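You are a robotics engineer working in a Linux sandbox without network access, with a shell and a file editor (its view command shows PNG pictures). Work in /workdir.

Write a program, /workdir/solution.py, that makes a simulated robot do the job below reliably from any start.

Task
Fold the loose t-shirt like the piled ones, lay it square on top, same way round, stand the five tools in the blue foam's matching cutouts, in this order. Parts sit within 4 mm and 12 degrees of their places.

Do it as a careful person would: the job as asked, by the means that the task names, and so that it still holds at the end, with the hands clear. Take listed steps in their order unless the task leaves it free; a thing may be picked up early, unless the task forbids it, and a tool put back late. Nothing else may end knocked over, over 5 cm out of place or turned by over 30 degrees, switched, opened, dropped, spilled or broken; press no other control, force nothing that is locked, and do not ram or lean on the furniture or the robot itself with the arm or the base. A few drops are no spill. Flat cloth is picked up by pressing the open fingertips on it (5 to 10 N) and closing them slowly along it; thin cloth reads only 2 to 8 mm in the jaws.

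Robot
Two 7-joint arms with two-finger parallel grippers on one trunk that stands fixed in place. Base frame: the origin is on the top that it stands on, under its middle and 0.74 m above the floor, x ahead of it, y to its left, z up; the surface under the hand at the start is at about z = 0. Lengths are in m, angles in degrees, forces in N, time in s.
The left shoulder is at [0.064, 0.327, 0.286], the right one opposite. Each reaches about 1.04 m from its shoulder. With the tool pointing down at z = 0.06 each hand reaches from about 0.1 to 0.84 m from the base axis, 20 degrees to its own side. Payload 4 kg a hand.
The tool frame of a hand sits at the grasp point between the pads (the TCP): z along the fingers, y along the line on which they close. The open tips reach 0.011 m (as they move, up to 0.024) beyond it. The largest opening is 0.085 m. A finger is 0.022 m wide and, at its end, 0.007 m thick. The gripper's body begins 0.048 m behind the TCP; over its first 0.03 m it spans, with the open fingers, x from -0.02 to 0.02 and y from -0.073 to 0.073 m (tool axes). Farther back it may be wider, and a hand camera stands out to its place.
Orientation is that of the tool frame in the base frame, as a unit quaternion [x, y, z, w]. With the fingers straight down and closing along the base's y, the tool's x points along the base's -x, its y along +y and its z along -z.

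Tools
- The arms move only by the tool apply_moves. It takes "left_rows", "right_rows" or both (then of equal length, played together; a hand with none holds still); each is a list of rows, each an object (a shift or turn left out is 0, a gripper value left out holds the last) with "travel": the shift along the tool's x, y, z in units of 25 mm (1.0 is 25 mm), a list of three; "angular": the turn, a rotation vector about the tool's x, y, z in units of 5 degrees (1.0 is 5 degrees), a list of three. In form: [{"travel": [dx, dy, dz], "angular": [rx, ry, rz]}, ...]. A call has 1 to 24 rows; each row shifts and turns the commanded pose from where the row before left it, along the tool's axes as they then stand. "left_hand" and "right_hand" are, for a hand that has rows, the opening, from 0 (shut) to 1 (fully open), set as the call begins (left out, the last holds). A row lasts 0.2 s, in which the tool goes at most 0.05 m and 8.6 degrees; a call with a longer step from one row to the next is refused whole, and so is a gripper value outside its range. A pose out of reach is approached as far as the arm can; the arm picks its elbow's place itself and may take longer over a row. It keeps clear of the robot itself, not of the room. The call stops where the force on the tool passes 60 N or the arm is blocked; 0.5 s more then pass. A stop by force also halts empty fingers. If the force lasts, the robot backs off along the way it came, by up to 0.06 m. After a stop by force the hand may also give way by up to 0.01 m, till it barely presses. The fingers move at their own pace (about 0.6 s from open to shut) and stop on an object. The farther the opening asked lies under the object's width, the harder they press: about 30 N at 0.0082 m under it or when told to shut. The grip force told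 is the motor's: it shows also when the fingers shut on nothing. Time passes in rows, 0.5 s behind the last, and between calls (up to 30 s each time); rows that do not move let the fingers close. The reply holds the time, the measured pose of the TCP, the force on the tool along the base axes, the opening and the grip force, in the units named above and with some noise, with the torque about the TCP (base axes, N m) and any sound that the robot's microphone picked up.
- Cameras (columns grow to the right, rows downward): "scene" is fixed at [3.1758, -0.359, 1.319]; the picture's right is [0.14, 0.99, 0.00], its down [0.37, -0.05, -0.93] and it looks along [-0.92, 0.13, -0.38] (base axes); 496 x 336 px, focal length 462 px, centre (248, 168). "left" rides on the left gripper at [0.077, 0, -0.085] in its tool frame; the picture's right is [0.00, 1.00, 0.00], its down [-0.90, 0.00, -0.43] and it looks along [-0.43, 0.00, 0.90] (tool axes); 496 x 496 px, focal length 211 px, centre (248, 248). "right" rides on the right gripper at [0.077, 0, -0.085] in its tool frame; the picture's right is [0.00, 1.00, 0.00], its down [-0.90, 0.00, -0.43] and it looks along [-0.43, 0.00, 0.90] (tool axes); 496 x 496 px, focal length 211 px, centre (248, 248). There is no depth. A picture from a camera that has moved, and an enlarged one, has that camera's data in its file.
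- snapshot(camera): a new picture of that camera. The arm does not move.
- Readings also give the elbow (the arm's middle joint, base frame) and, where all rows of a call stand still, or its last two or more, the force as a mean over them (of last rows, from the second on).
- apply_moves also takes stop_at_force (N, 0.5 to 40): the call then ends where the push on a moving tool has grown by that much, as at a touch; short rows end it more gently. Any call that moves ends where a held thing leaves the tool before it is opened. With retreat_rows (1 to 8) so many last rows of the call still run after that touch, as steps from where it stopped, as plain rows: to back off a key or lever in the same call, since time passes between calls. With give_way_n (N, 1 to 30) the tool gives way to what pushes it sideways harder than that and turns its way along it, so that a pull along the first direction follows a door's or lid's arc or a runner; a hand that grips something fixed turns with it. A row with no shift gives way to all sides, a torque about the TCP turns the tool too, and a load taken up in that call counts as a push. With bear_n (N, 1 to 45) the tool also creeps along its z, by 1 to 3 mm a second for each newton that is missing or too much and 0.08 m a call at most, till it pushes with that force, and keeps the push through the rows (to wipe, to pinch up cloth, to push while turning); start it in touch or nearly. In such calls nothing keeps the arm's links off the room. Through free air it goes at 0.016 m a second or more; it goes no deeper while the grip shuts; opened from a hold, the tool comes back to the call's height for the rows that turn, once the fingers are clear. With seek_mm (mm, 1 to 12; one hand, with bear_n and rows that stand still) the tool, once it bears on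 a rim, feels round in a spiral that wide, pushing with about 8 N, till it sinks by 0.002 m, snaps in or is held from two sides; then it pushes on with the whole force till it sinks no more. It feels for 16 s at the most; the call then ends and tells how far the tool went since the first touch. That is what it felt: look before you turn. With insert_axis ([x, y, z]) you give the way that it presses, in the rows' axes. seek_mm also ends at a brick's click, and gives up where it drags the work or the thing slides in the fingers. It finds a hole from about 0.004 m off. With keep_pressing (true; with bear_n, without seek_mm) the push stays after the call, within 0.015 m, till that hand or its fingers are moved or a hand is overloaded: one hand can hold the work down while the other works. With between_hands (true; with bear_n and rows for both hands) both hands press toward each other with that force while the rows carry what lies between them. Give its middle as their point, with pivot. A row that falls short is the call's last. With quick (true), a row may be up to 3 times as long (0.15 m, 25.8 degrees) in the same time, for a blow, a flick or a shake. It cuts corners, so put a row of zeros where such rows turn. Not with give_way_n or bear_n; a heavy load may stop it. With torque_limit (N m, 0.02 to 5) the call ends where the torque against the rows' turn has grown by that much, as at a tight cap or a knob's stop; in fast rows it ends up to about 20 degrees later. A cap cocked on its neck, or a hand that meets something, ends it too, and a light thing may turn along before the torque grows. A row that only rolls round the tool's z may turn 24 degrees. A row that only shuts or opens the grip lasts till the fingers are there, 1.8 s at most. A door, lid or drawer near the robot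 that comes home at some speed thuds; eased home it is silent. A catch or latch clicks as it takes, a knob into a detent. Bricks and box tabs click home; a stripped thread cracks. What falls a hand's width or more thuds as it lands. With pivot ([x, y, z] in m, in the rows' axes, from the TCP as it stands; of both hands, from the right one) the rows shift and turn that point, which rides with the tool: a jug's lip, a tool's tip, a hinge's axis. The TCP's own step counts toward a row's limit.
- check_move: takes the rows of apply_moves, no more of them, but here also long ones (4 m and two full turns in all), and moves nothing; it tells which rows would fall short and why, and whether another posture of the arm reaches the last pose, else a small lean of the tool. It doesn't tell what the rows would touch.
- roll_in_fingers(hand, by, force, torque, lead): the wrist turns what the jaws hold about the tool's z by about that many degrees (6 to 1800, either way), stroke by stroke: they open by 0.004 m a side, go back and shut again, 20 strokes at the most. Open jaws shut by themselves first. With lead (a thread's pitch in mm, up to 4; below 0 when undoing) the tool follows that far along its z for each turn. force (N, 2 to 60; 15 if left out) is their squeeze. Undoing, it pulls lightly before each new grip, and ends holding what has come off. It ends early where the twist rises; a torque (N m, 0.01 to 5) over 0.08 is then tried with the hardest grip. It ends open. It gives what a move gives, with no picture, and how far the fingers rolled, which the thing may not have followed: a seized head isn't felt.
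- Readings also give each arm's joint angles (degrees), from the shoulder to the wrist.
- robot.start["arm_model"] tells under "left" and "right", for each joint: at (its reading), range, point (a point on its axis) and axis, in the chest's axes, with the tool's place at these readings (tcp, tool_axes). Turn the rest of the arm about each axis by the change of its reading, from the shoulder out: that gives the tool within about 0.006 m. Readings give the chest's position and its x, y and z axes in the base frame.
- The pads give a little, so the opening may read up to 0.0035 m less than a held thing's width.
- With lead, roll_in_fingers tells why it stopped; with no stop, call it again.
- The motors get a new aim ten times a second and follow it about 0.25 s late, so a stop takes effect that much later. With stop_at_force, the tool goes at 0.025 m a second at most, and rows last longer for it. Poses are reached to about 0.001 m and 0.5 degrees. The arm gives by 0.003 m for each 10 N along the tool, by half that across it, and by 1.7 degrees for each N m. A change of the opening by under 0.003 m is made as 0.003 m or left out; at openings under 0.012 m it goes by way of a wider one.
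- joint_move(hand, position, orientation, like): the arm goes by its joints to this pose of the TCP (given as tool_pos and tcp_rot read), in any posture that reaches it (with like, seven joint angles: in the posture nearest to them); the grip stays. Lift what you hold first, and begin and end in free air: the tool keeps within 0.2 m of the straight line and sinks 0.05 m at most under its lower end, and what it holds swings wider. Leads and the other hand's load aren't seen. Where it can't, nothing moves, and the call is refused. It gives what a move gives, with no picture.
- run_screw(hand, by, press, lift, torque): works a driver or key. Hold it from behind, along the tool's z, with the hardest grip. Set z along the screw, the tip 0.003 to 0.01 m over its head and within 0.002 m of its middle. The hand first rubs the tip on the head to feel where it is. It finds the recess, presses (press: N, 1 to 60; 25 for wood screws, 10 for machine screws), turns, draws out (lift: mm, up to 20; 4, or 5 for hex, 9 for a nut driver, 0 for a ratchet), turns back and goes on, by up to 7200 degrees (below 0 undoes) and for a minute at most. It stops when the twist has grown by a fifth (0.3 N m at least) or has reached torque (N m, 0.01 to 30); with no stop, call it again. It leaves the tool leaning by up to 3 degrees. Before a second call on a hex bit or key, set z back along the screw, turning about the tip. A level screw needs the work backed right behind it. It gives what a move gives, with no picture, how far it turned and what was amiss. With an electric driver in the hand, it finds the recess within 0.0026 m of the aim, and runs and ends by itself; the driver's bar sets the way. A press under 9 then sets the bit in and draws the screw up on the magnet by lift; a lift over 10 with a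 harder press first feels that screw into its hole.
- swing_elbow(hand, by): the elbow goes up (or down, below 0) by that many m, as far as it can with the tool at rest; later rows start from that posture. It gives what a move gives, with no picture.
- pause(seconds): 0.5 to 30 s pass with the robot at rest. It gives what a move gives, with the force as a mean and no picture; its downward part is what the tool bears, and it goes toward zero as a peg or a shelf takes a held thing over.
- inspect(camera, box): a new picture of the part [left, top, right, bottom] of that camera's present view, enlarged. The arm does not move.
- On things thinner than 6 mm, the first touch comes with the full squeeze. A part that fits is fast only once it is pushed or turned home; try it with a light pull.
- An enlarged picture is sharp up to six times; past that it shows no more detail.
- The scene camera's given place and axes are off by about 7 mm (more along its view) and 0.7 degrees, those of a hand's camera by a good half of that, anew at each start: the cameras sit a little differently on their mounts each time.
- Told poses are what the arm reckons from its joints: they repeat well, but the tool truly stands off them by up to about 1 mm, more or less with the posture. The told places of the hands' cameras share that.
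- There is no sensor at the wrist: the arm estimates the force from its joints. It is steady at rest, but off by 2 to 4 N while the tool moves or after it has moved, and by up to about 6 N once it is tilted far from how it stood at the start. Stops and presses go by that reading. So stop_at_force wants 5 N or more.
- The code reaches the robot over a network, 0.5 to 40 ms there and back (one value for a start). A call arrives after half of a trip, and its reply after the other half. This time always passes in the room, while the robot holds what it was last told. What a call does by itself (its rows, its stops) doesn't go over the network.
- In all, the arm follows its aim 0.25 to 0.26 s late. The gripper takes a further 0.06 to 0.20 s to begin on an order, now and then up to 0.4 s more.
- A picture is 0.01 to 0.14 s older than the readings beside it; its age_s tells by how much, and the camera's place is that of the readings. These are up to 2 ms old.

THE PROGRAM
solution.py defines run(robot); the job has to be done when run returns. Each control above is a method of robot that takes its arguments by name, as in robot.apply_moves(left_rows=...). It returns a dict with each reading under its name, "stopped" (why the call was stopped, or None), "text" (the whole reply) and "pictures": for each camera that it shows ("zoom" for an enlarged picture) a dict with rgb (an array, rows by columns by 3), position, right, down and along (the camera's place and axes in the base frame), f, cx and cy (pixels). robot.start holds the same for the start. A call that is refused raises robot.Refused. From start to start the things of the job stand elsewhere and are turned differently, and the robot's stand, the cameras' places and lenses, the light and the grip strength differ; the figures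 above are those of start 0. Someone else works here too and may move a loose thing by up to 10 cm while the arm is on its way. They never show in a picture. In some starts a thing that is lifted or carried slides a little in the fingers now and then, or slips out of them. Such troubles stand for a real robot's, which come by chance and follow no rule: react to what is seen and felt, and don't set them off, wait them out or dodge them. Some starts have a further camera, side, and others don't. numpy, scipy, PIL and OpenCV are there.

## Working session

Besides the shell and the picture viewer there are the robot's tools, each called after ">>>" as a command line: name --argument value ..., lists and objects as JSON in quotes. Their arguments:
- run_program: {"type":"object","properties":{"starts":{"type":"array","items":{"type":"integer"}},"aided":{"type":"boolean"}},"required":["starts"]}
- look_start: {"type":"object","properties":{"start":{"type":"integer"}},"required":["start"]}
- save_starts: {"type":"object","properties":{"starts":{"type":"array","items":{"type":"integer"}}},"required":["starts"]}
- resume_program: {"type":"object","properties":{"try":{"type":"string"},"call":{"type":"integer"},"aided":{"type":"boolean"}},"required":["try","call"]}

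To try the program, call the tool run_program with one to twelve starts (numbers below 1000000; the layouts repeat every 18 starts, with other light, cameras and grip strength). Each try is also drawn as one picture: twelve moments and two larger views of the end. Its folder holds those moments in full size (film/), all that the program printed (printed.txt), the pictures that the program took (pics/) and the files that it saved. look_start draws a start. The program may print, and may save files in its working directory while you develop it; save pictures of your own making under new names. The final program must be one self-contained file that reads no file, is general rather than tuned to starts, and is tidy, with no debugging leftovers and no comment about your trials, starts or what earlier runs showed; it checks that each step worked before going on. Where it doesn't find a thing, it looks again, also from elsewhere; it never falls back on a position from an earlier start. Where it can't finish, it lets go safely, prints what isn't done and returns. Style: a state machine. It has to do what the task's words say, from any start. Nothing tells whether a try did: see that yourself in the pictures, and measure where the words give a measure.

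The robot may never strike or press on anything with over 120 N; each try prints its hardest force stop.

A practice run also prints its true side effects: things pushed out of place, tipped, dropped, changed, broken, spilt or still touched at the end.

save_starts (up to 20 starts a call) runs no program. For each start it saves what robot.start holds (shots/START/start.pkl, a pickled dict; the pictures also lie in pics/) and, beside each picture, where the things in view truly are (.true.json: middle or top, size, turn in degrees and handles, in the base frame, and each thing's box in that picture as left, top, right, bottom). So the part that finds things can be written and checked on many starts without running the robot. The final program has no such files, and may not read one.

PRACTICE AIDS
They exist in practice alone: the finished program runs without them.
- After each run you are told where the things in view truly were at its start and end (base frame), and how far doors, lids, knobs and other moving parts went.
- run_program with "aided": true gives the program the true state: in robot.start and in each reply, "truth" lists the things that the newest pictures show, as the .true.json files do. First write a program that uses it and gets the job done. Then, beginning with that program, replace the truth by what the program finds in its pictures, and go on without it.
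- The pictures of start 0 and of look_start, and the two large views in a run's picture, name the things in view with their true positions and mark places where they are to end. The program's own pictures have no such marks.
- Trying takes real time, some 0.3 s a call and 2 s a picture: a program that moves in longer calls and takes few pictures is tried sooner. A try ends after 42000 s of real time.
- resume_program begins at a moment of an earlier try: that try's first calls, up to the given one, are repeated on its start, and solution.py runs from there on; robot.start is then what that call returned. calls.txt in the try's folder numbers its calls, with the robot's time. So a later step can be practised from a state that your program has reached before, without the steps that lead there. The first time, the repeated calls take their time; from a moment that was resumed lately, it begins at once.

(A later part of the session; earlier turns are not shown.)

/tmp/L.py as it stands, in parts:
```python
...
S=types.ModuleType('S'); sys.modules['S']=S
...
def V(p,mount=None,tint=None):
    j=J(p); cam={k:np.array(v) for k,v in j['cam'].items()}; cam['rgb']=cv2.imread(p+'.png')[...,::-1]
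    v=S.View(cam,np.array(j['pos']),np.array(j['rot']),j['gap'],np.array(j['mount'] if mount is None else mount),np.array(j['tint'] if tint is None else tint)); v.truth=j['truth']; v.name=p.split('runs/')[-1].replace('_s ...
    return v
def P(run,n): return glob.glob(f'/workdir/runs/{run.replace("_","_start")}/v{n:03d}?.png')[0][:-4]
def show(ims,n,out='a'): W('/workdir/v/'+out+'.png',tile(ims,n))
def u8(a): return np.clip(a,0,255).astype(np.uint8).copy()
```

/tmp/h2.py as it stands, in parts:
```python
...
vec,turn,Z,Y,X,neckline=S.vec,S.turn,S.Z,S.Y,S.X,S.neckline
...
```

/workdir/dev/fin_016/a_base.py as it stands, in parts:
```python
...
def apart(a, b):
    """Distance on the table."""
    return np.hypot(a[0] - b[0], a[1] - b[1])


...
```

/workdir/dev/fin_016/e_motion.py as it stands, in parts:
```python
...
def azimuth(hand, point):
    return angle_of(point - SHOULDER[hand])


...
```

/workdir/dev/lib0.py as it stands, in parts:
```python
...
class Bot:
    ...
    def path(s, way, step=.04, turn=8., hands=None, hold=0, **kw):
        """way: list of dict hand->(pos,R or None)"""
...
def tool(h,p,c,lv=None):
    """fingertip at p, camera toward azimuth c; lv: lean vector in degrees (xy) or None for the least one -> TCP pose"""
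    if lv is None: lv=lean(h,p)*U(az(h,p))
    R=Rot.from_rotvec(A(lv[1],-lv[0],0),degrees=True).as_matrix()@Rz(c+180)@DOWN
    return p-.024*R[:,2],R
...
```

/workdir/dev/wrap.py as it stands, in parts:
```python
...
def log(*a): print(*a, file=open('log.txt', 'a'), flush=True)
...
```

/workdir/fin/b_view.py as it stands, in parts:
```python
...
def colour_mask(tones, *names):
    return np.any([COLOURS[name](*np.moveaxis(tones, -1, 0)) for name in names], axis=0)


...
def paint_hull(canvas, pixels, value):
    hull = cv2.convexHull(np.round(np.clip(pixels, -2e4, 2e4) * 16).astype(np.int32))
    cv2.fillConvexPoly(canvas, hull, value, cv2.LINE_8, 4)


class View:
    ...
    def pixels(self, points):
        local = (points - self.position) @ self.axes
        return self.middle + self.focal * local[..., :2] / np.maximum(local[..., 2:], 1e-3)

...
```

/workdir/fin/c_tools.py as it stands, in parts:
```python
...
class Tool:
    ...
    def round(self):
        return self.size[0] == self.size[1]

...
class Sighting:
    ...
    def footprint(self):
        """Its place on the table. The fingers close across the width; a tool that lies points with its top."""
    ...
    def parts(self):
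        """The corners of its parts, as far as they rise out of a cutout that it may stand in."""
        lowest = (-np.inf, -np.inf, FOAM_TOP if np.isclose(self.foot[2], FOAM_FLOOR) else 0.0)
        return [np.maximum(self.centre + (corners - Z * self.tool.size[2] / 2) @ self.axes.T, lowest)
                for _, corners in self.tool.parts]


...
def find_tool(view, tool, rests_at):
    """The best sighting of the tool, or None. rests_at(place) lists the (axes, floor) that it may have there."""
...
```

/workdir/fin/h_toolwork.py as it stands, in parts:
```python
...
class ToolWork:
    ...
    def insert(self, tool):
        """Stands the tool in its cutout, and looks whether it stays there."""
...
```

```bash
cd /workdir; cat fin/j_job.py dev/wrap.py; cat /tmp/L.py
```

```text
# ----------------------------------------------------------------------------- state machine

class Job:
    """Each state is a method that begins by looking and raises Setback if it did not work; then it is tried again."""

    # state: (tries, next state, next state once the tries are used up, what is then left undone)
    STATES = {
        'calibrate': (3, 'survey', 'retire', 'the whole job'),
        'survey': (2, 'park_tools', 'retire', 'the whole job'),
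        'park_tools': (8, 'clear_foam', 'stand_tools', 'folding the shirt'),
        'clear_foam': (3, 'spread', 'return_foam', 'folding the shirt'),
        'spread': (4, 'halve', 'return_foam', 'folding the shirt'),
        'halve': (3, 'fetch_pile', 'return_foam', 'folding the shirt'),
        'fetch_pile': (3, 'lay_on_pile', 'return_pile', 'laying the shirt on the pile'),
        'lay_on_pile': (3, 'check_fold', 'return_pile', 'laying the shirt on the pile'),
        'check_fold': (1, 'return_pile', 'return_pile', 'laying the shirt square'),
        'return_pile': (3, 'return_foam', 'return_foam', 'putting the pile back'),
        'return_foam': (3, 'stand_tools', 'stand_tools', 'putting the foam back'),
        'stand_tools': (10, 'retire', 'retire', 'standing all tools in the foam'),
        'retire': (2, None, None, 'drawing the hands back'),
    }

    def __init__(self, robot):
        self.rig = Rig(robot)
        self.scene = Scene(self.rig)
        self.tools, self.folding = ToolWork(self.scene), Folding(self.scene)
        self.foam_home = self.pile_home = None
        self.queue = list(TOOLS)

    def run(self):
        state, failures, undone = 'calibrate', 0, []
        while state:
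            tries, after_success, after_failure, task = self.STATES[state]
            try:
                getattr(self, state)()
                state, failures = after_success, 0
            except Setback as setback:
                print(f'{state}: {setback}')
                self.let_go()
                failures += 1
                if failures == tries:
                    undone.append(task)
                    state, failures = after_failure, 0
        print('Not done: ' + '; '.join(undone) if undone else 'Done.')

    def let_go(self):
        """Puts down what the hands hold, and lifts them clear."""
        with suppress(Setback):
            if self.tools.grasp:
                self.tools.put_aside()
            if self.folding.holds:
                self.folding.put_down()
        for hand in HANDS:
            with suppress(Setback):
                if self.rig.tip(hand)[2] < SAFE_HEIGHT - 0.015:
                    self.rig.stay([hand], fingers=self.rig.gap(hand) + 0.008)
                    self.rig.rise([hand])

    def calibrate(self):
        for hand in HANDS:
            self.rig.travel(hand, ASIDE[hand])
            self.rig.view(hand)
        for hand in HANDS:
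            self.scene.calibrate(hand)

    def survey(self):
        self.scene.look_at_foam('right')
        self.scene.survey_tools()
        self.scene.look_at_pile()
        self.scene.look_at_shirt(vec(0.44, 0.26))

    def park_tools(self):
        def order(tool):
            sighting = self.scene.sightings.get(tool.name)
            return (0, sighting.centre[1]) if sighting and sighting.centre[1] < 0.15 else (1, -TOOLS.index(tool))

        for tool in sorted(TOOLS, key=order):
            if not self.tools.is_parked(tool):
                self.tools.park(tool)

    def clear_foam(self):
        self.foam_home = self.foam_home or self.scene.look_at_foam('right').outline
        self.tools.drag_foam(replace(self.foam_home, centre=vec(0.115, -0.115), yaw=90))

    def spread(self):
        self.folding.spread()

    def halve(self):
        self.folding.halve()

    def fetch_pile(self):
        """Slides the pile beside the shirt, turned so that both hands reach along its side."""
        self.pile_home = self.pile_home or replace(self.scene.look_at_pile())
        edge = min(self.scene.shirt.outline[:, 1].max(), 0.28)
        goal = replace(self.pile_home, centre=vec(0.425, max(0.475, edge + 0.21)), yaw=-87)
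        slide_pile(self.scene, goal, (0.013, 0.013, 4.5), (-0.08, 0.67, edge, 1.05))

    def lay_on_pile(self):
        self.folding.lay_on_pile()

    def check_fold(self):
        self.folding.check()

    def return_pile(self):
        if self.pile_home:
            slide_pile(self.scene, self.pile_home, (0.014, 0.014, 6), (-0.1, 0.67, 0.1, 1.05))

    def return_foam(self):
        if self.foam_home:
            self.tools.drag_foam(self.foam_home)

    def stand_tools(self):
        """A tool that gives trouble goes to the end of the queue. At last all are looked at once more."""
        for tool in list(self.queue):
            self.queue.append(self.queue.pop(0))
            if not self.tools.is_seated(tool):
                self.tools.insert(tool)
        for tool in TOOLS:
            self.tools.check_seat(tool)

    def retire(self):
        for hand in HANDS:
            self.rig.withdraw(hand)


def run(robot):
    Job(robot).run()


# ===== development wrapper
import json as _json, pickle as _pickle, time as _time, traceback as _tb
np.set_printoptions(precision=4, suppress=True, linewidth=200)
_T0 = _time.time(); D = {'n': 0, 'truth': {}, 'state': '', 'k': 0}
def log(*a): print(*a, file=open('log.txt', 'a'), flush=True)
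_call = Rig.call
def _logged_call(self, control, **a):
    D['n'] += 1
    if D['n'] > 680: raise RuntimeError('call limit')
    r = _call(self, control, **a)
    D['fresh'] = r.get('truth') or []
    folded = sorted([t for t in D['fresh'] if t['name'].startswith('folded')], key=lambda t: -t['centre'][2])
    if folded: D['slabs'] = folded
    for t in D['fresh']:
        o = D['truth'].get(t['name']); g = D['job'].tools.grasp
        if o and 'shirt' not in t['name'] and apart(o['centre'], t['centre']) > .008 and not (g and g.sighting.tool.name in t['name']): log('   MOVED', t['name'], o['centre'], t['centre'], t.get('tilt'))
        D['truth'][t['name']] = t
    if control not in ('snapshot', 'inspect'):
        hs = [h for h in HANDS if h + '_rows' in a or a.get('hand') == h]
        log(f"[{D['n']}] {control[:5]} t={r['t']} real={_time.time()-_T0:.0f}", {k: v for k, v in a.items() if k in ('bear_n', 'stop_at_force')} or '',
            *[f"| {h[0]} {self.tip(h)} f{self.pose(h).facing:.0f} g{self.gap(h)*1000:.1f} F{r[h+'_contact_force']} gf{self.squeeze(h)} q{np.round(r[h+'_joint angles']).astype(int)}" for h in hs], r['stopped'] or '')
        if 'short' in r['text'] or 'thud' in r['text']: log('   TEXT', [l for l in r['text'].split('\n') if 'short' in l or 'thud' in l])
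    elif a['camera'] in HANDS:
        p = r['pictures'].get('zoom') or r['pictures'][a['camera']]; h = a['camera']; D['last'] = (p, h)
        name = f"v{D['n']:03d}{h[0]}"
        _json.dump({'truth': D['fresh'], 'pos': self.frame(h)[0].tolist(), 'rot': self.frame(h)[1].tolist(), 'gap': self.gap(h), 'mount': self.mount[h].tolist(), 'tint': np.array(self.tint.get(h, Z)).tolist(), 'state': D['state'], 'cam': {k: np.array(v).tolist() for k, v in p.items() if k != 'rgb'}}, open(name + '.json', 'w'))
        cv2.imwrite(name + '.png', np.asarray(p['rgb'])[..., ::-1])
    return r
Rig.call = _logged_call
def watch(rig, name, c=(.4, .25, .15), r=.6):
    p = rig.robot.start['pictures']['scene']
    if not 1 < p['position'][0] < 4: return
    d = np.array(c) - p['position']; z = d @ p['along']; u = (p['cx'] + p['f'] * (d @ p['right']) / z, p['cy'] + p['f'] * (d @ p['down']) / z)
    k = p['f'] * r / np.linalg.norm(d); H, W = p['rgb'].shape[:2]
    q = rig.call('inspect', camera='scene', box=[int(v) for v in (max(0, u[0]-k), max(0, u[1]-k*.68), min(W, u[0]+k), min(H, u[1]+k*.68))])['pictures']['zoom']
    cv2.imwrite(name + '.png', np.asarray(q['rgb'])[..., ::-1])
def spy(cls, name, after):
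    f = getattr(cls, name)
    def g(self, *a, **k):
        r = f(self, *a, **k)
        try: after(self, r, *a)
        except Exception: log('spy failed', name, _tb.format_exc())
        return r
    setattr(cls, name, g)
def _true(name): return ([t for t in D['fresh'] if name in t['name']] or [None])[0]
def _spot(self, r, tool, view, place, radius):
    t = _true(tool.name)
    if r or radius < .1: log('   spot', tool.name, f"v{D['n']:03d}", r and (r.centre, 'q', round(r.quality, 2), 'stands' if r.stands else r.axes[2]), t and ('err', r and ((r.centre - t['centre']) * 1000).round(1), r and round(wrap(r.footprint.yaw - t['yaw'], 180), 1), 'tilt', t.get('tilt')))
spy(Scene, 'spot', _spot)
spy(Scene, 'calibrate', lambda s, r, h: log('   mount', h, s.rig.mount[h]))
spy(Scene, 'look_at_foam', lambda s, r, h: log('   foam', r.outline.centre, round(r.outline.yaw, 1), {n: c.centre[:2] for n, c in r.cutouts.items()}, _true('foam') and (_true('foam')['centre'], _true('foam')['yaw'])))
spy(Scene, 'look_at_pile', lambda s, r: log('   pile', f"v{D['n']:03d}", r.centre, round(r.yaw, 1), round(r.length, 3), round(r.width, 3), [(t['centre'], t['yaw']) for t in D.get('slabs', [])]))
spy(Scene, 'look_at_shirt', lambda s, r, p: log('   SHIRT', f"v{D['n']:03d}", {k: v for k, v in D['truth'].get('crew t-shirt', {}).items() if k not in ('box', 'name')}))
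_make_push = make_push
def make_push(rig, p):
    r = _make_push(rig, p); log('   PUSH', np.round([p.place.real, p.place.imag, p.yaw, p.course, p.bend, p.length], 3), 'expected', r[0], round(r[1], 1)); return r
spy(Foam, 'has_moved', lambda s, r, v: log('   foam moved?', f"v{D['n']:03d}", r))
spy(Cloth, 'has_moved', lambda s, r, v, p: log('   shirt moved?', f"v{D['n']:03d}", r))
spy(ToolWork, 'feel_down', lambda s, r, *a: log('   touch', round(r, 4)))
spy(Cloth, 'collar', lambda s, r, *a: log('   collar', r))
spy(Folding, 'look_at_half', lambda s, r: log('   half', r, 'hem', s.hem_depth))
def _state(name):
    f = getattr(Job, name)
    def g(self):
        D['state'] = name; log('STATE', name, 'call', D['n'])
        if name in SKIP: return
        try: f(self)
        except Setback as e: log('SETBACK', name, e); raise
        finally:
            if name in AFTER: AFTER[name](self)
    setattr(Job, name, g)
SKIP, AFTER = set(), {}
for _n in Job.STATES: _state(_n)
def variant(key): pass
def run(robot):
    key = KEYS.get(tuple(np.round(robot.start['left_tool_pos'], 3))); log('START', key); variant(key)
    job = Job(robot); D['job'] = job
    try: job.run()
    except Exception: log(_tb.format_exc()); print('CRASH', _tb.format_exc()[-200:])
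import sys,json,cv2,numpy as np,glob,importlib.util,types
sys.path.insert(0,'/workdir/dev')
from vis import W,tile,lab
S=types.ModuleType('S'); sys.modules['S']=S
exec(compile(''.join(open(f).read() for f in sorted(glob.glob('/workdir/fin/?_*.py'))),'fin','exec'),S.__dict__)
np.set_printoptions(precision=4,suppress=True,linewidth=200)
def J(p): return json.load(open(p+'.json'))
def V(p,mount=None,tint=None):
    j=J(p); cam={k:np.array(v) for k,v in j['cam'].items()}; cam['rgb']=cv2.imread(p+'.png')[...,::-1]
    v=S.View(cam,np.array(j['pos']),np.array(j['rot']),j['gap'],np.array(j['mount'] if mount is None else mount),np.array(j['tint'] if tint is None else tint)); v.truth=j['truth']; v.name=p.split('runs/')[-1].replace('_start','_'); v.state=j['state']
    return v
def P(run,n): return glob.glob(f'/workdir/runs/{run.replace("_","_start")}/v{n:03d}?.png')[0][:-4]
def show(ims,n,out='a'): W('/workdir/v/'+out+'.png',tile(ims,n))
def u8(a): return np.clip(a,0,255).astype(np.uint8).copy()
```

```bash
cd /workdir; for s in 1 4 14; do echo "=== $s"; grep -v '^\[' runs/018_start$s/log.txt | awk '/TOPPLED/{f=1} f' | grep -v 'foam moved\|   foam \[' | cut -c1-190 | head -60; done
```

```text
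=== 1
   TOPPLED level
STATE park_tools call 121
STATE clear_foam call 121
STATE spread call 121
STATE halve call 121
STATE fetch_pile call 121
STATE lay_on_pile call 121
STATE check_fold call 121
STATE return_pile call 121
STATE return_foam call 121
STATE stand_tools call 121
   spot level v125 (array([ 0.5436, -0.0529,  0.017 ]), 'q', np.float64(0.88), 'stands') ('err', array([0.6, 0.1, 0. ]), np.float64(-0.4), 'tilt', 0)
   spot level v132 (array([ 0.544 , -0.0528,  0.017 ]), 'q', np.float64(0.88), 'stands') ('err', array([1. , 0.2, 0. ]), np.float64(-0.4), 'tilt', 0)
SETBACK stand_tools stopped in row 5 (right hand): the held thing left the tool; the commanded pose is now the measured one
STATE stand_tools call 138
   spot tape v141 (array([ 0.4203, -0.3594,  0.017 ]), 'q', np.float64(0.8), 'stands') ('err', array([-0.7,  0.6,  0. ]), np.float64(-0.1), 'tilt', 0)
   spot tape v148 (array([ 0.4206, -0.3594,  0.017 ]), 'q', np.float64(0.79), 'stands') ('err', array([-0.4,  0.6,  0. ]), np.float64(0.3), 'tilt', 0)
   touch 0.0085
   spot tape v161 (array([ 0.279 , -0.0589,  0.025 ]), 'q', np.float64(0.83), 'stands') ('err', array([-0. ,  1.1,  0. ]), np.float64(-0.5), 'tilt', 0)
   spot jar v164 (array([ 0.3195, -0.359 ,  0.0285]), 'q', np.float64(0.91), 'stands') ('err', array([ 0.5,  1. , -0.5]), np.float64(-24.4), 'tilt', 0)
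   spot jar v171 (array([ 0.3198, -0.3589,  0.0285]), 'q', np.float64(0.9), 'stands') ('err', array([ 0.8,  1.1, -0.5]), np.float64(-23.3), 'tilt', 0)
   touch 0.0227
   touch 0.0094
   spot jar v188 (array([ 0.2772, -0.1587,  0.0365]), 'q', np.float64(0.92), 'stands') ('err', array([ 1.2,  1.3, -0.5]), np.float64(-68.7), 'tilt', 0)
   spot penlight v192 (array([0.4483, 0.5655, 0.036 ]), 'q', np.float64(1.0), 'stands') ('err', array([-0.7,  0.5, -0. ]), np.float64(87.0), 'tilt', 0)
   spot penlight v201 (array([0.4482, 0.5655, 0.036 ]), 'q', np.float64(1.0), 'stands') ('err', array([-0.8,  0.5, -0. ]), np.float64(87.0), 'tilt', 0)
   touch 0.0078
   spot penlight v217 (array([ 0.3178, -0.118 ,  0.044 ]), 'q', np.float64(1.0), 'stands') ('err', array([-0.2,  0. ,  0. ]), np.float64(27.0), 'tilt', 0)
   spot padlock v221 (array([0.5202, 0.6941, 0.038 ]), 'q', np.float64(0.74), 'stands') ('err', array([0.2, 0.1, 0. ]), np.float64(0.7), 'tilt', 0)
   spot padlock v230 (array([0.5202, 0.6945, 0.038 ]), 'q', np.float64(0.75), 'stands') ('err', array([0.2, 0.5, 0. ]), np.float64(0.1), 'tilt', 0)
   touch 0.0076
   spot padlock v247 (array([ 0.3554, -0.1654,  0.046 ]), 'q', np.float64(0.7), 'stands') ('err', array([ 0.4, -0.4,  0. ]), np.float64(0.1), 'tilt', 0)
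   spot level v250 None ('err', None, None, 'tilt', 90)
   spot level v253 (array([ 0.557 , -0.0396,  0.009 ]), 'q', np.float64(0.92), array([0., 1., 0.])) ('err', array([1. , 1.4, 0. ]), np.float64(0.2), 'tilt', 90)
   spot level v256 (array([ 0.5552, -0.041 ,  0.009 ]), 'q', np.float64(0.93), array([0., 1., 0.])) ('err', array([-0.8,  0. ,  0. ]), np.float64(0.3), 'tilt', 90)
   touch -0.0008
   spot level v267 (array([ 0.4955, -0.0264,  0.009 ]), 'q', np.float64(0.92), array([0., 1., 0.])) ('err', array([ 0.5, -0.4,  0. ]), np.float64(-0.8), 'tilt', 90)
   touch -0.0003
   spot level v278 (array([0.5453, 0.0079, 0.045 ]), 'q', np.float64(0.89), array([-1.,  0.,  0.])) ('err', array([ 1.3, -0.1,  0. ]), np.float64(-61.8), 'tilt', 90)
   touch 0.0004
   spot level v290 (array([ 0.4937, -0.0263,  0.045 ]), 'q', np.float64(0.84), array([-1.,  0.,  0.])) ('err', array([-0.3,  0.7,  0. ]), np.float64(90.0), 'tilt', 90)
   touch -0.0007
   spot level v302 (array([ 0.4948, -0.0254,  0.045 ]), 'q', np.float64(0.93), array([-1.,  0.,  0.])) ('err', array([ 0.8, -0.4,  0. ]), np.float64(0.2), 'tilt', 90)
   touch -0.0002
   spot level v314 (array([ 0.4938, -0.0234,  0.045 ]), 'q', np.float64(0.83), array([-1.,  0.,  0.])) ('err', array([-0.2,  1.6,  0. ]), np.float64(0.1), 'tilt', 90)
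   touch 0.0002
   spot level v326 (array([ 0.4945, -0.0275,  0.045 ]), 'q', np.float64(0.93), array([-1.,  0.,  0.])) ('err', array([ 0.5, -0.5,  0. ]), np.float64(-90.0), 'tilt', 90)
   touch 0.0005
   spot level v338 (array([ 0.4936, -0.0248,  0.045 ]), 'q', np.float64(0.83), array([-1.,  0.,  0.])) ('err', array([-0.4,  2.2,  0. ]), np.float64(89.4), 'tilt', 90)
   touch 0.0007
   spot level v350 (array([ 0.4962, -0.0281,  0.045 ]), 'q', np.float64(0.93), array([-1.,  0.,  0.])) ('err', array([ 1.2, -0.1,  0. ]), np.float64(0.5), 'tilt', 90)
   touch -0.0003
SETBACK stand_tools the level does not come to stand
STATE stand_tools call 358
   spot level v362 (array([ 0.4934, -0.025 ,  0.045 ]), 'q', np.float64(0.83), array([-1.,  0.,  0.])) ('err', array([-0.6,  2. ,  0. ]), np.float64(-89.7), 'tilt', 90)
   touch -0.0003
   spot level v374 (array([ 0.4958, -0.0277,  0.045 ]), 'q', np.float64(0.93), array([-1.,  0.,  0.])) ('err', array([ 0.8, -0.7,  0. ]), np.float64(89.9), 'tilt', 90)
   touch -0.0002
   spot level v386 (array([ 0.4936, -0.0245,  0.045 ]), 'q', np.float64(0.83), array([-1.,  0.,  0.])) ('err', array([-0.4,  1.5,  0. ]), np.float64(-0.5), 'tilt', 90)
   touch -0.0004
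=== 4
   TOPPLED tape
STATE park_tools call 124
STATE clear_foam call 124
STATE spread call 124
STATE halve call 124
STATE fetch_pile call 124
STATE lay_on_pile call 124
STATE check_fold call 124
STATE return_pile call 124
STATE return_foam call 124
STATE stand_tools call 124
   spot level v127 (array([ 0.53  , -0.3597,  0.017 ]), 'q', np.float64(0.88), 'stands') ('err', array([1. , 0.3, 0. ]), np.float64(0.6), 'tilt', 0)
   spot level v134 (array([ 0.5304, -0.3595,  0.017 ]), 'q', np.float64(0.87), 'stands') ('err', array([1.4, 0.5, 0. ]), np.float64(0.2), 'tilt', 0)
   touch 0.0224
   touch 0.0221
   touch 0.0087
   spot level v155 (array([ 0.3562, -0.069 ,  0.025 ]), 'q', np.float64(0.82), 'stands') ('err', array([0.2, 2. , 0. ]), np.float64(0.2), 'tilt', 0)
   spot tape v158 (array([ 0.5165, -0.0654,  0.03  ]), 'q', np.float64(0.83), array([-1.,  0.,  0.])) ('err', array([-0.5,  1.6,  0. ]), np.float64(-88.4), 'tilt', 90)
   touch -0.0003
   spot tape v170 (array([ 0.4921, -0.0235,  0.03  ]), 'q', np.float64(0.64), array([-1.,  0.,  0.])) ('err', array([-1.9,  2.5,  0. ]), np.float64(-88.4), 'tilt', 90)
   touch -0.0001
   spot tape v182 (array([ 0.4957, -0.0314,  0.03  ]), 'q', np.float64(0.52), array([-1.,  0.,  0.])) ('err', array([ 1.7, -1.4,  0. ]), np.float64(-87.9), 'tilt', 90)
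   touch -0.0004
   spot tape v194 (array([ 0.4903, -0.0229,  0.03  ]), 'q', np.float64(0.65), array([-1.,  0.,  0.])) ('err', array([-1.7,  2.1,  0. ]), np.float64(-87.7), 'tilt', 90)
   touch 0.0009
   spot tape v206 (array([ 0.4955, -0.0301,  0.03  ]), 'q', np.float64(0.52), array([-1.,  0.,  0.])) ('err', array([ 1.5, -1.1,  0. ]), np.float64(-89.3), 'tilt', 90)
   touch 0.0004
   spot tape v218 (array([ 0.4912, -0.023 ,  0.03  ]), 'q', np.float64(0.65), array([-1.,  0.,  0.])) ('err', array([-1.8,  2. ,  0. ]), np.float64(-86.7), 'tilt', 90)
   touch 0.001
   spot tape v230 (array([ 0.4963, -0.03  ,  0.03  ]), 'q', np.float64(0.52), array([-1.,  0.,  0.])) ('err', array([ 1.3, -1. ,  0. ]), np.float64(-89.8), 'tilt', 90)
   touch 0.0016
   spot tape v242 (array([ 0.4914, -0.023 ,  0.03  ]), 'q', np.float64(0.64), array([-1.,  0.,  0.])) ('err', array([-1.6,  2. ,  0. ]), np.float64(-87.0), 'tilt', 90)
   touch -0.0003
   spot tape v254 (array([ 0.4963, -0.0301,  0.03  ]), 'q', np.float64(0.52), array([-1.,  0.,  0.])) ('err', array([ 1.3, -1.1,  0. ]), np.float64(89.9), 'tilt', 90)
   touch 0.0003
SETBACK stand_tools the tape does not come to stand
STATE stand_tools call 262
   spot jar v266 (array([ 0.3186, -0.359 ,  0.0285]), 'q', np.float64(0.91), 'stands') ('err', array([ 0.6,  1. , -0.5]), np.float64(-54.6), 'tilt', 0)
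   spot jar v273 (array([ 0.3186, -0.3591,  0.0285]), 'q', np.float64(0.91), 'stands') ('err', array([ 0.6,  0.9, -0.5]), np.float64(-59.3), 'tilt', 0)
   touch 0.0084
   spot jar v286 (array([ 0.2775, -0.1573,  0.0365]), 'q', np.float64(0.95), 'stands') ('err', array([ 1.5,  1.7, -0.5]), np.float64(82.9), 'tilt', 0)
   spot penlight v290 (array([0.5143, 0.7567, 0.036 ]), 'q', np.float64(1.0), 'stands') ('err', array([-1.7, -0.3, -0. ]), np.float64(87.0), 'tilt', 0)
   spot penlight v299 (array([0.5143, 0.7568, 0.036 ]), 'q', np.float64(1.0), 'stands') ('err', array([-1.7, -0.2, -0. ]), np.float64(87.0), 'tilt', 0)
   touch 0.0082
   spot penlight v315 (array([ 0.318 , -0.1143,  0.044 ]), 'q', np.float64(1.0), 'stands') ('err', array([0. , 0.7, 0. ]), np.float64(-59.0), 'tilt', 0)
   spot padlock v319 (array([0.5481, 0.5507, 0.038 ]), 'q', np.float64(0.75), 'stands') ('err', array([-0.9,  0.7,  0. ]), np.float64(0.6), 'tilt', 0)
   spot padlock v328 (array([0.5481, 0.5504, 0.038 ]), 'q', np.float64(0.76), 'stands') ('err', array([-0.9,  0.4,  0. ]), np.float64(0.9), 'tilt', 0)
   touch 0.0088
   spot padlock v345 (array([ 0.3551, -0.1636,  0.046 ]), 'q', np.float64(0.67), 'stands') ('err', array([1.1, 0.4, 0. ]), np.float64(0.3), 'tilt', 0)
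   spot tape v349 (array([ 0.4899, -0.023 ,  0.03  ]), 'q', np.float64(0.65), array([-1.,  0.,  0.])) ('err', array([-2.1,  2. ,  0. ]), np.float64(-87.3), 'tilt', 90)
   touch 0.001
   spot tape v361 (array([ 0.4953, -0.0298,  0.03  ]), 'q', np.float64(0.53), array([-1.,  0.,  0.])) ('err', array([ 1.3, -1.8,  0. ]), np.float64(-88.0), 'tilt', 90)
   touch 0.0
   spot tape v373 (array([ 0.4898, -0.0225,  0.03  ]), 'q', np.float64(0.64), array([-1.,  0.,  0.])) ('err', array([-1.2,  1.5,  0. ]), np.float64(-88.0), 'tilt', 90)
   touch -0.0005
   spot tape v385 (array([ 0.4963, -0.03  ,  0.03  ]), 'q', np.float64(0.53), array([-1.,  0.,  0.])) ('err', array([ 1.3, -2. ,  0. ]), np.float64(89.5), 'tilt', 90)
   touch 0.001
   spot tape v397 (array([ 0.4909, -0.0239,  0.03  ]), 'q', np.float64(0.64), array([-1.,  0.,  0.])) ('err', array([-1.1,  2.1,  0. ]), np.float64(-87.3), 'tilt', 90)
   touch 0.0001
   spot tape v409 (array([ 0.4955, -0.0301,  0.03  ]), 'q', np.float64(0.52), array([-1.,  0.,  0.])) ('err', array([ 1.5, -1.1,  0. ]), np.float64(-89.3), 'tilt', 90)
=== 14
   TOPPLED level
   spot penlight v159 (array([0.5551, 0.9399, 0.036 ]), 'q', np.float64(1.0), 'stands') ('err', array([-0.9,  0.9, -0. ]), np.float64(50.0), 'tilt', 0)
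   MOVED penlight [0.536, 0.61, 0.059] [0.539, 0.624, 0.036] 0
   TEXT ['left hand out of reach, approached as far as the arm can: row 1 (row 1: joint 4 at its end (1 is at the shoulder); short by 0.02 m and 0.0 degrees)']
   TOPPLED penlight
STATE park_tools call 167
STATE clear_foam call 167
STATE spread call 167
STATE halve call 167
STATE fetch_pile call 167
STATE lay_on_pile call 167
STATE check_fold call 167
STATE return_pile call 167
STATE return_foam call 167
STATE stand_tools call 167
   spot level v171 (array([ 0.5459, -0.0427,  0.009 ]), 'q', np.float64(0.93), array([0., 1., 0.])) ('err', array([-0.1, -0.7,  0. ]), np.float64(0.6), 'tilt', 90)
   touch -0.0002
   spot level v182 (array([ 0.496 , -0.0267,  0.009 ]), 'q', np.float64(0.93), array([0., 1., 0.])) ('err', array([ 1. , -0.7,  0. ]), np.float64(-0.2), 'tilt', 90)
   touch -0.0009
   spot level v193 (array([0.5432, 0.0091, 0.045 ]), 'q', np.float64(0.8), array([-1.,  0.,  0.])) ('err', array([0.2, 0.1, 0. ]), np.float64(-1.3), 'tilt', 90)
   touch -0.0001
   spot level v205 (array([ 0.4939, -0.0265,  0.045 ]), 'q', np.float64(0.92), array([-1.,  0.,  0.])) ('err', array([-1.1, -0.5,  0. ]), np.float64(-78.5), 'tilt', 90)
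   touch -0.0001
   spot level v217 (array([ 0.4963, -0.029 ,  0.045 ]), 'q', np.float64(0.74), array([-1.,  0.,  0.])) ('err', array([ 1.3, -2. ,  0. ]), np.float64(-3.5), 'tilt', 90)
   touch 0.0006
   spot level v229 (array([ 0.4934, -0.0252,  0.045 ]), 'q', np.float64(0.92), array([-1.,  0.,  0.])) ('err', array([0.4, 0.8, 0. ]), np.float64(-89.6), 'tilt', 90)
   touch 0.0008
   spot level v241 (array([ 0.4956, -0.0273,  0.045 ]), 'q', np.float64(0.72), array([-1.,  0.,  0.])) ('err', array([ 0.6, -1.3,  0. ]), np.float64(0.2), 'tilt', 90)
   touch 0.0005
   spot level v253 (array([ 0.4926, -0.0247,  0.045 ]), 'q', np.float64(0.92), array([-1.,  0.,  0.])) ('err', array([-0.4,  0.3,  0. ]), np.float64(0.2), 'tilt', 90)
   touch 0.0014
   spot level v265 (array([ 0.4952, -0.0265,  0.045 ]), 'q', np.float64(0.73), array([-1.,  0.,  0.])) ('err', array([ 1.2, -1.5,  0. ]), np.float64(89.6), 'tilt', 90)
   touch 0.0001
SETBACK stand_tools the level does not come to stand
STATE stand_tools call 273
   spot tape v277 (array([ 0.4202, -0.3594,  0.017 ]), 'q', np.float64(0.8), 'stands') ('err', array([1.2, 0.6, 0. ]), np.float64(-0.3), 'tilt', 0)
   spot tape v284 (array([ 0.4199, -0.3598,  0.017 ]), 'q', np.float64(0.8), 'stands') ('err', array([0.9, 0.2, 0. ]), np.float64(-0.3), 'tilt', 0)
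   touch 0.0085
   spot tape v298 (array([ 0.2792, -0.0596,  0.025 ]), 'q', np.float64(0.83), 'stands') ('err', array([0.2, 0.4, 0. ]), np.float64(-0.1), 'tilt', 0)
   spot jar v301 (array([ 0.3213, -0.3609,  0.0285]), 'q', np.float64(0.9), 'stands') ('err', array([ 0.3,  0.1, -0.5]), np.float64(-65.5), 'tilt', 0)
   spot jar v308 (array([ 0.3213, -0.3609,  0.0285]), 'q', np.float64(0.9), 'stands') ('err', array([ 0.3,  0.1, -0.5]), np.float64(-64.6), 'tilt', 0)
   touch 0.0215
   touch 0.0209
   touch 0.0213
   touch 0.0211
   touch 0.0214
   touch 0.0075
   spot jar v341 (array([ 0.2772, -0.1582,  0.0365]), 'q', np.float64(0.93), 'stands') ('err', array([ 1.2, -0.2, -0.5]), np.float64(68.7), 'tilt', 0)
   spot penlight v346 (array([0.5392, 0.6246, 0.036 ]), 'q', np.float64(1.0), 'stands') ('err', array([ 0.2,  0.6, -0. ]), np.float64(19.0), 'tilt', 0)
   spot penlight v355 (array([0.5393, 0.6247, 0.036 ]), 'q', np.float64(1.0), 'stands') ('err', array([ 0.3,  0.7, -0. ]), np.float64(19.0), 'tilt', 0)
   touch 0.0078
   spot penlight v372 (array([ 0.3186, -0.1156,  0.044 ]), 'q', np.float64(1.0), 'stands') ('err', array([-0.4, -0.6,  0. ]), np.float64(-30.0), 'tilt', 0)
   spot padlock v376 (array([0.5549, 0.8693, 0.038 ]), 'q', np.float64(0.74), 'stands') ('err', array([-0.1,  0.3,  0. ]), np.float64(-0.3), 'tilt', 0)
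   spot padlock v385 (array([0.555 , 0.8694, 0.038 ]), 'q', np.float64(0.74), 'stands') ('err', array([0. , 0.4, 0. ]), np.float64(-0.3), 'tilt', 0)
   touch 0.0215
   touch 0.021
   touch 0.0219
   touch 0.022
   touch 0.0219
   touch 0.022
```

```bash
cd /workdir; cat > /tmp/t1.py <<'E'
import sys; sys.path.insert(0,'/tmp')
from L import *
ims=[]
for run,name,ns in (('018_1','level',(267,278,290,302,314,326)),('018_4','tape',(158,170,182,194,206,218)),('018_14','level',(182,193,205,217,229,241))):
    for n in ns:
        v=V(P(run,n)); tool=[t for t in S.TOOLS if t.name==name][0]
        t=[t for t in v.truth if name in t['name']][0]
        s=S.find_tool(v,tool,lambda p:[(r,0.0) for r in tool.rests] if S.apart(p,t['centre'])<.05 else [])
        print(run,n,s.centre,'yaw',round(s.footprint.yaw),'bearing',round(S.azimuth('right',s.centre)),'q',round(s.quality,2),{k:t[k] for k in t if k not in('box','name')})
        im=u8(cv2.imread(P(run,n)+'.png')[...,::-1])
        for c in s.parts():
            h=cv2.convexHull(v.pixels(c).astype(np.int32)); cv2.polylines(im,[h],True,(0,255,255),1)
        ims.append(cv2.resize(im,(300,300)))
show(ims,6)
E
python3 /tmp/t1.py
```

```text
018_1 267 [ 0.4955 -0.0264  0.009 ] yaw 34 bearing 35 q 0.92 {'centre': [0.495, -0.026, 0.009], 'size': [0.09, 0.018, 0.034], 'yaw': -145.0, 'tilt': 90, 'foot_top_z': [0.0, 0.018]}
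018_1 278 [0.5453 0.0079 0.045 ] yaw -55 bearing 35 q 0.89 {'centre': [0.544, 0.008, 0.045], 'size': [0.09, 0.018, 0.034], 'yaw': 7.0, 'tilt': 90, 'foot_top_z': [0.0, 0.09]}
018_1 290 [ 0.4937 -0.0263  0.045 ] yaw -145 bearing 35 q 0.84 {'centre': [0.494, -0.027, 0.045], 'size': [0.09, 0.018, 0.034], 'yaw': 125.0, 'tilt': 90, 'foot_top_z': [0.0, 0.09]}
018_1 302 [ 0.4948 -0.0254  0.045 ] yaw -75 bearing 35 q 0.93 {'centre': [0.494, -0.025, 0.045], 'size': [0.09, 0.018, 0.034], 'yaw': -75.0, 'tilt': 90, 'foot_top_z': [0.0, 0.09]}
018_1 314 [ 0.4938 -0.0234  0.045 ] yaw 145 bearing 35 q 0.83 {'centre': [0.494, -0.025, 0.045], 'size': [0.09, 0.018, 0.034], 'yaw': -35.0, 'tilt': 90, 'foot_top_z': [0.0, 0.09]}
018_1 326 [ 0.4945 -0.0275  0.045 ] yaw -75 bearing 35 q 0.93 {'centre': [0.494, -0.027, 0.045], 'size': [0.09, 0.018, 0.034], 'yaw': -165.0, 'tilt': 90, 'foot_top_z': [0.0, 0.09]}
018_4 158 [ 0.5165 -0.0654  0.03  ] yaw -149 bearing 30 q 0.83 {'centre': [0.517, -0.067, 0.03], 'size': [0.06, 0.05, 0.034], 'yaw': 119.0, 'tilt': 90, 'foot_top_z': [0.0, 0.06]}
018_4 170 [ 0.4921 -0.0235  0.03  ] yaw 148 bearing 35 q 0.64 {'centre': [0.494, -0.026, 0.03], 'size': [0.06, 0.05, 0.034], 'yaw': -124.0, 'tilt': 90, 'foot_top_z': [0.0, 0.06]}
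018_4 182 [ 0.4957 -0.0314  0.03  ] yaw -75 bearing 34 q 0.52 {'centre': [0.494, -0.03, 0.03], 'size': [0.06, 0.05, 0.034], 'yaw': -167.0, 'tilt': 90, 'foot_top_z': [0.0, 0.06]}
018_4 194 [ 0.4903 -0.0229  0.03  ] yaw 146 bearing 36 q 0.65 {'centre': [0.492, -0.025, 0.03], 'size': [0.06, 0.05, 0.034], 'yaw': -126.0, 'tilt': 90, 'foot_top_z': [0.0, 0.06]}
018_4 206 [ 0.4955 -0.0301  0.03  ] yaw -76 bearing 35 q 0.52 {'centre': [0.494, -0.029, 0.03], 'size': [0.06, 0.05, 0.034], 'yaw': -167.0, 'tilt': 90, 'foot_top_z': [0.0, 0.06]}
018_4 218 [ 0.4912 -0.023   0.03  ] yaw 147 bearing 35 q 0.65 {'centre': [0.493, -0.025, 0.03], 'size': [0.06, 0.05, 0.034], 'yaw': -126.0, 'tilt': 90, 'foot_top_z': [0.0, 0.06]}
018_14 182 [ 0.496  -0.0267  0.009 ] yaw 35 bearing 35 q 0.93 {'centre': [0.495, -0.026, 0.009], 'size': [0.09, 0.018, 0.034], 'yaw': 35.0, 'tilt': 90, 'foot_top_z': [0.0, 0.018]}
018_14 193 [0.5432 0.0091 0.045 ] yaw 124 bearing 35 q 0.8 {'centre': [0.543, 0.009, 0.045], 'size': [0.09, 0.018, 0.034], 'yaw': -55.0, 'tilt': 90, 'foot_top_z': [0.0, 0.09]}
018_14 205 [ 0.4939 -0.0265  0.045 ] yaw -145 bearing 35 q 0.92 {'centre': [0.495, -0.026, 0.045], 'size': [0.09, 0.018, 0.034], 'yaw': 113.0, 'tilt': 90, 'foot_top_z': [0.0, 0.09]}
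018_14 217 [ 0.4963 -0.029   0.045 ] yaw -75 bearing 35 q 0.74 {'centre': [0.495, -0.027, 0.045], 'size': [0.09, 0.018, 0.034], 'yaw': -72.0, 'tilt': 90, 'foot_top_z': [0.0, 0.09]}
018_14 229 [ 0.4934 -0.0252  0.045 ] yaw 145 bearing 35 q 0.92 {'centre': [0.493, -0.026, 0.045], 'size': [0.09, 0.018, 0.034], 'yaw': -125.0, 'tilt': 90, 'foot_top_z': [0.0, 0.09]}
018_14 241 [ 0.4956 -0.0273  0.045 ] yaw -75 bearing 35 q 0.72 {'centre': [0.495, -0.026, 0.045], 'size': [0.09, 0.018, 0.034], 'yaw': 105.0, 'tilt': 90, 'foot_top_z': [0.0, 0.09]}
```

View /workdir/v/a.png

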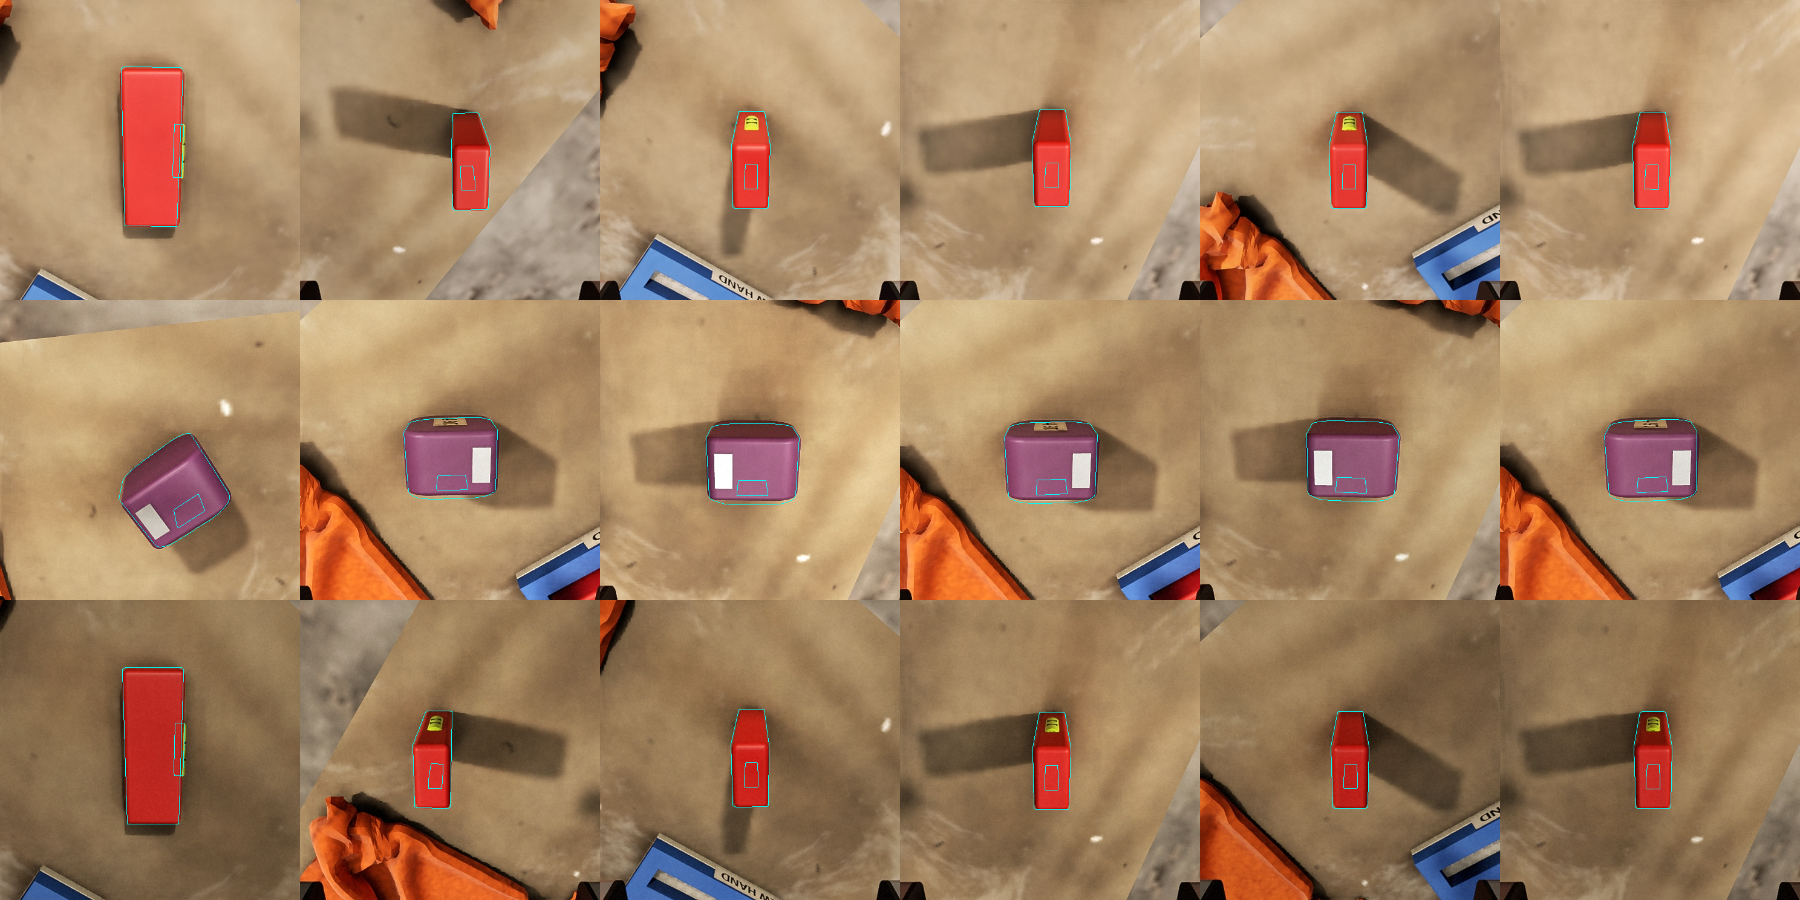

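```bash
cd /workdir; cat fin/b_view.py | sed -n 1,135p; cat > /tmp/t2.py <<'E'
import sys,re; sys.path.insert(0,'/tmp')
from L import *
ims=[]
for run in sorted(glob.glob('runs/018_start*')):
    r=run.split('/')[1].replace('_start','_')
    for l in open(run+'/log.txt'):
        m=re.match(r'   spot (level|tape) v(\d+) .*tilt., (\d+)\)',l)
        if not m or m[3]=='0': continue
        name,n=m[1],int(m[2])
        v=V(P(r,n)); tool=[t for t in S.TOOLS if t.name==name][0]
        t=[t for t in v.truth if name in t['name']][0]
        s=S.find_tool(v,tool,lambda p:[(r,0.0) for r in tool.rests] if S.apart(p,t['centre'])<.05 else [])
        if not s: continue
        d=v.position-s.centre
        if d@s.axes[:,2]<0: s=S.replace(s,axes=S.turn(180*S.Z)@s.axes)
        c=np.zeros(v.clear.shape,np.uint8); S.paint_hull(c,v.pixels(s.parts()[1]),1)
        own=S.colour_mask(v.tones,tool.parts[0][0])
        ang=np.degrees(np.arcsin((d@s.axes[:,2]-.017)/np.linalg.norm(d)))
        print(r,n,name,'z',s.centre[2],'angle %.0f'%ang,'area',c.sum(),'share %.2f'%(~own[c>0]).mean(),'mark %.2f'%S.colour_mask(v.tones,tool.parts[1][0])[c>0].mean())
E
python3 /tmp/t2.py | awk '{print}' | head -120 | column -c 200
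```

```text
# ---------------------------------------------------------------------------------- pictures

# Tests on r = log(red / green) and b = log(blue / green), which are 0 on the table,
# and on the brightness v, which is 1 there.
COLOURS = {
    'cloth': lambda r, b, v: (r - b / 2 > 0.3) & (r + b / 5 > 0) & (r > 0.08) & (b < 0.02),
    'orange': lambda r, b, v: (b < -0.13) & (r > -0.2) & (v > 0.4),
    'red': lambda r, b, v: (r > 0.3) & (b > -0.32) & (b < 0.3) & (v > 0.4),
    'purple': lambda r, b, v: (r > 0.04) & (b > 0.27) & (r + b > 0.45),
    'green': lambda r, b, v: (r < -0.3) & (b < 0.22),
    'yellow': lambda r, b, v: (b < -0.36) & (r < np.maximum(-b / 5, -b / 2 - 0.2)) & (r > -0.35) & (v > 0.3),
    'blue': lambda r, b, v: (r < -0.25) & (b > 0.35),
    'black': lambda r, b, v: (v < 0.33 + 1.2 * np.clip(b, 0, 0.18)) & (r < 0.5) & (r > -0.3),
    'white': lambda r, b, v: (b > 0.09) & (b < 0.5) & (abs(r + 0.1) < 0.18) & (v > 0.45),
    'table': lambda r, b, v: (abs(r) < 0.1) & (abs(b) < 0.1) & (v > 0.4) & (v < 1.15),
}


def colour_mask(tones, *names):
    return np.any([COLOURS[name](*np.moveaxis(tones, -1, 0)) for name in names], axis=0)


def chroma(rgb):
    return np.log((rgb[..., ::2] + 8) / (rgb[..., 1:2] + 8))


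def closed(mask, size):
    disc = cv2.getStructuringElement(cv2.MORPH_ELLIPSE, (int(size) | 1,) * 2)
    return cv2.morphologyEx(mask.astype(np.uint8), cv2.MORPH_CLOSE, disc) > 0


def opened(mask, size):
    return ~closed(~mask, size)


def outlines(mask):
    """Outer contours of a mask's patches, the largest first."""
    found = cv2.findContours(mask.astype(np.uint8), cv2.RETR_EXTERNAL, cv2.CHAIN_APPROX_NONE)[0]
    return sorted(found, key=cv2.contourArea, reverse=True)


def paint_hull(canvas, pixels, value):
    hull = cv2.convexHull(np.round(np.clip(pixels, -2e4, 2e4) * 16).astype(np.int32))
    cv2.fillConvexPoly(canvas, hull, value, cv2.LINE_8, 4)


class View:
    """A hand camera's picture, placed in the base frame."""

    def __init__(self, picture, tcp, axes, gap, mount, tint):
        self.rgb = np.asarray(picture['rgb'], np.float32)
        self.focal = picture['f']
        self.middle = np.array([picture['cx'], picture['cy']]) - 0.5
        told = np.array([picture['right'], picture['down'], picture['along']]).T
        self.told = np.array(picture['position']), Rotation.from_matrix(told).as_matrix()
        self.remount(mount)
        self.clear = self.past_the_hand(tcp, axes, gap)
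        self.retint(tint)

    def remount(self, mount):
        """Corrects the told place by a shift and a turn in the camera's own axes."""
        position, axes = self.told
        self.position, self.axes = position + axes @ mount[:3], axes @ turn(mount[3:])

    def retint(self, tint):
        smooth = cv2.GaussianBlur(self.rgb, (0, 0), 0.5 + self.focal / 1000)
        self.tones = np.dstack([chroma(smooth) - tint[:2], smooth.max(axis=2) / tint[2]]).astype(np.float32)

    def past_the_hand(self, tcp, axes, gap):
        """The pixels that the hand itself doesn't hide."""
        half, tip = gap / 2, fingertip_reach(gap)
        pad = block((-0.013, 0.013), (half - 0.002, half + 0.012), (tip + 0.002, -0.04))
        links = np.vstack([block((0.0, 0.017), (half, half + 0.022), (tip - 0.045,)),
                           block((0.0, 0.02), (0.005, 0.075), (-0.064, -0.085))])
        palm = block((-0.03, 0.02), (-0.05, 0.05), (-0.052, -0.085))
        canvas = np.ones(self.rgb.shape[:2], np.uint8)
        for part in (pad, links, pad * (1, -1, 1), links * (1, -1, 1), palm):
            paint_hull(canvas, self.pixels(tcp + part @ axes.T), 0)
        return canvas > 0

    def pixels(self, points):
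        local = (points - self.position) @ self.axes
        return self.middle + self.focal * local[..., :2] / np.maximum(local[..., 2:], 1e-3)

    def points(self, pixels, z):
        """Where the pixels' rays come down to the height z."""
        flat = (np.asarray(pixels, float) - self.middle) / self.focal
        rays = np.concatenate([flat, np.ones_like(flat[..., :1])], axis=-1) @ self.axes.T
        return self.position + rays * (z - self.position[2]) / np.minimum(rays[..., 2:], -1e-3)


class Plan:
    """A level plane as seen from above, put together from views. Rows run along x, columns along y."""

    def __init__(self, views, region, z, cell=0.001):
        self.origin, self.cell = vec(region[0], region[2], z), cell
        x, y = np.meshgrid(np.arange(*region[:2], cell), np.arange(*region[2:], cell), indexing='ij')
        self.grid = np.dstack([x, y, np.full_like(x, z)])
        self.rgb, self.tones = np.zeros((2,) + self.grid.shape, np.float32)
        nearest = np.full(x.shape, np.inf)
        for view in views:
            pixels = view.pixels(self.grid).astype(np.float32)
            distance = np.linalg.norm(self.grid - view.position, axis=2)
            shown = cv2.remap(view.clear.astype(np.uint8), pixels, None, cv2.INTER_NEAREST) > 0
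            better = shown & (distance < nearest)
            nearest[better] = distance[better]
            for mine, its in ((self.rgb, view.rgb), (self.tones, view.tones)):
                mine[better] = cv2.remap(its, pixels, None, cv2.INTER_LINEAR, None, cv2.BORDER_REPLICATE)[better]
        self.seen = np.isfinite(nearest)

    def mask(self, *colours):
        return colour_mask(self.tones, *colours) & self.seen

    def points(self, contour):
        columns, rows = np.reshape(contour, (-1, 2)).T
        return self.origin + self.cell * np.column_stack([rows, columns, np.zeros(len(rows))])

    def filled(self, contour):
        return cv2.drawContours(np.zeros(self.seen.shape, np.uint8), [contour], -1, 1, -1) > 0


def table_tint(view):
    """The table's colour and brightness in this camera, from a view that shows mostly table."""
    plan = Plan([view], TABLE, 0.0, 0.004)
    rgb = plan.rgb[plan.seen & (plan.rgb.min(axis=2) > 50)]
    tones = np.column_stack([chroma(rgb), rgb.max(axis=1)])
    return np.median(tones[(abs(tones[:, :2] - (0.15, -0.25)) < 0.25).all(axis=1)], axis=0)


@dataclass
class Patch:
    """A rectangle on the table; yaw is the heading of its long side."""
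    centre: np.ndarray
    yaw: float
    length: floatbash: column: command not found
```

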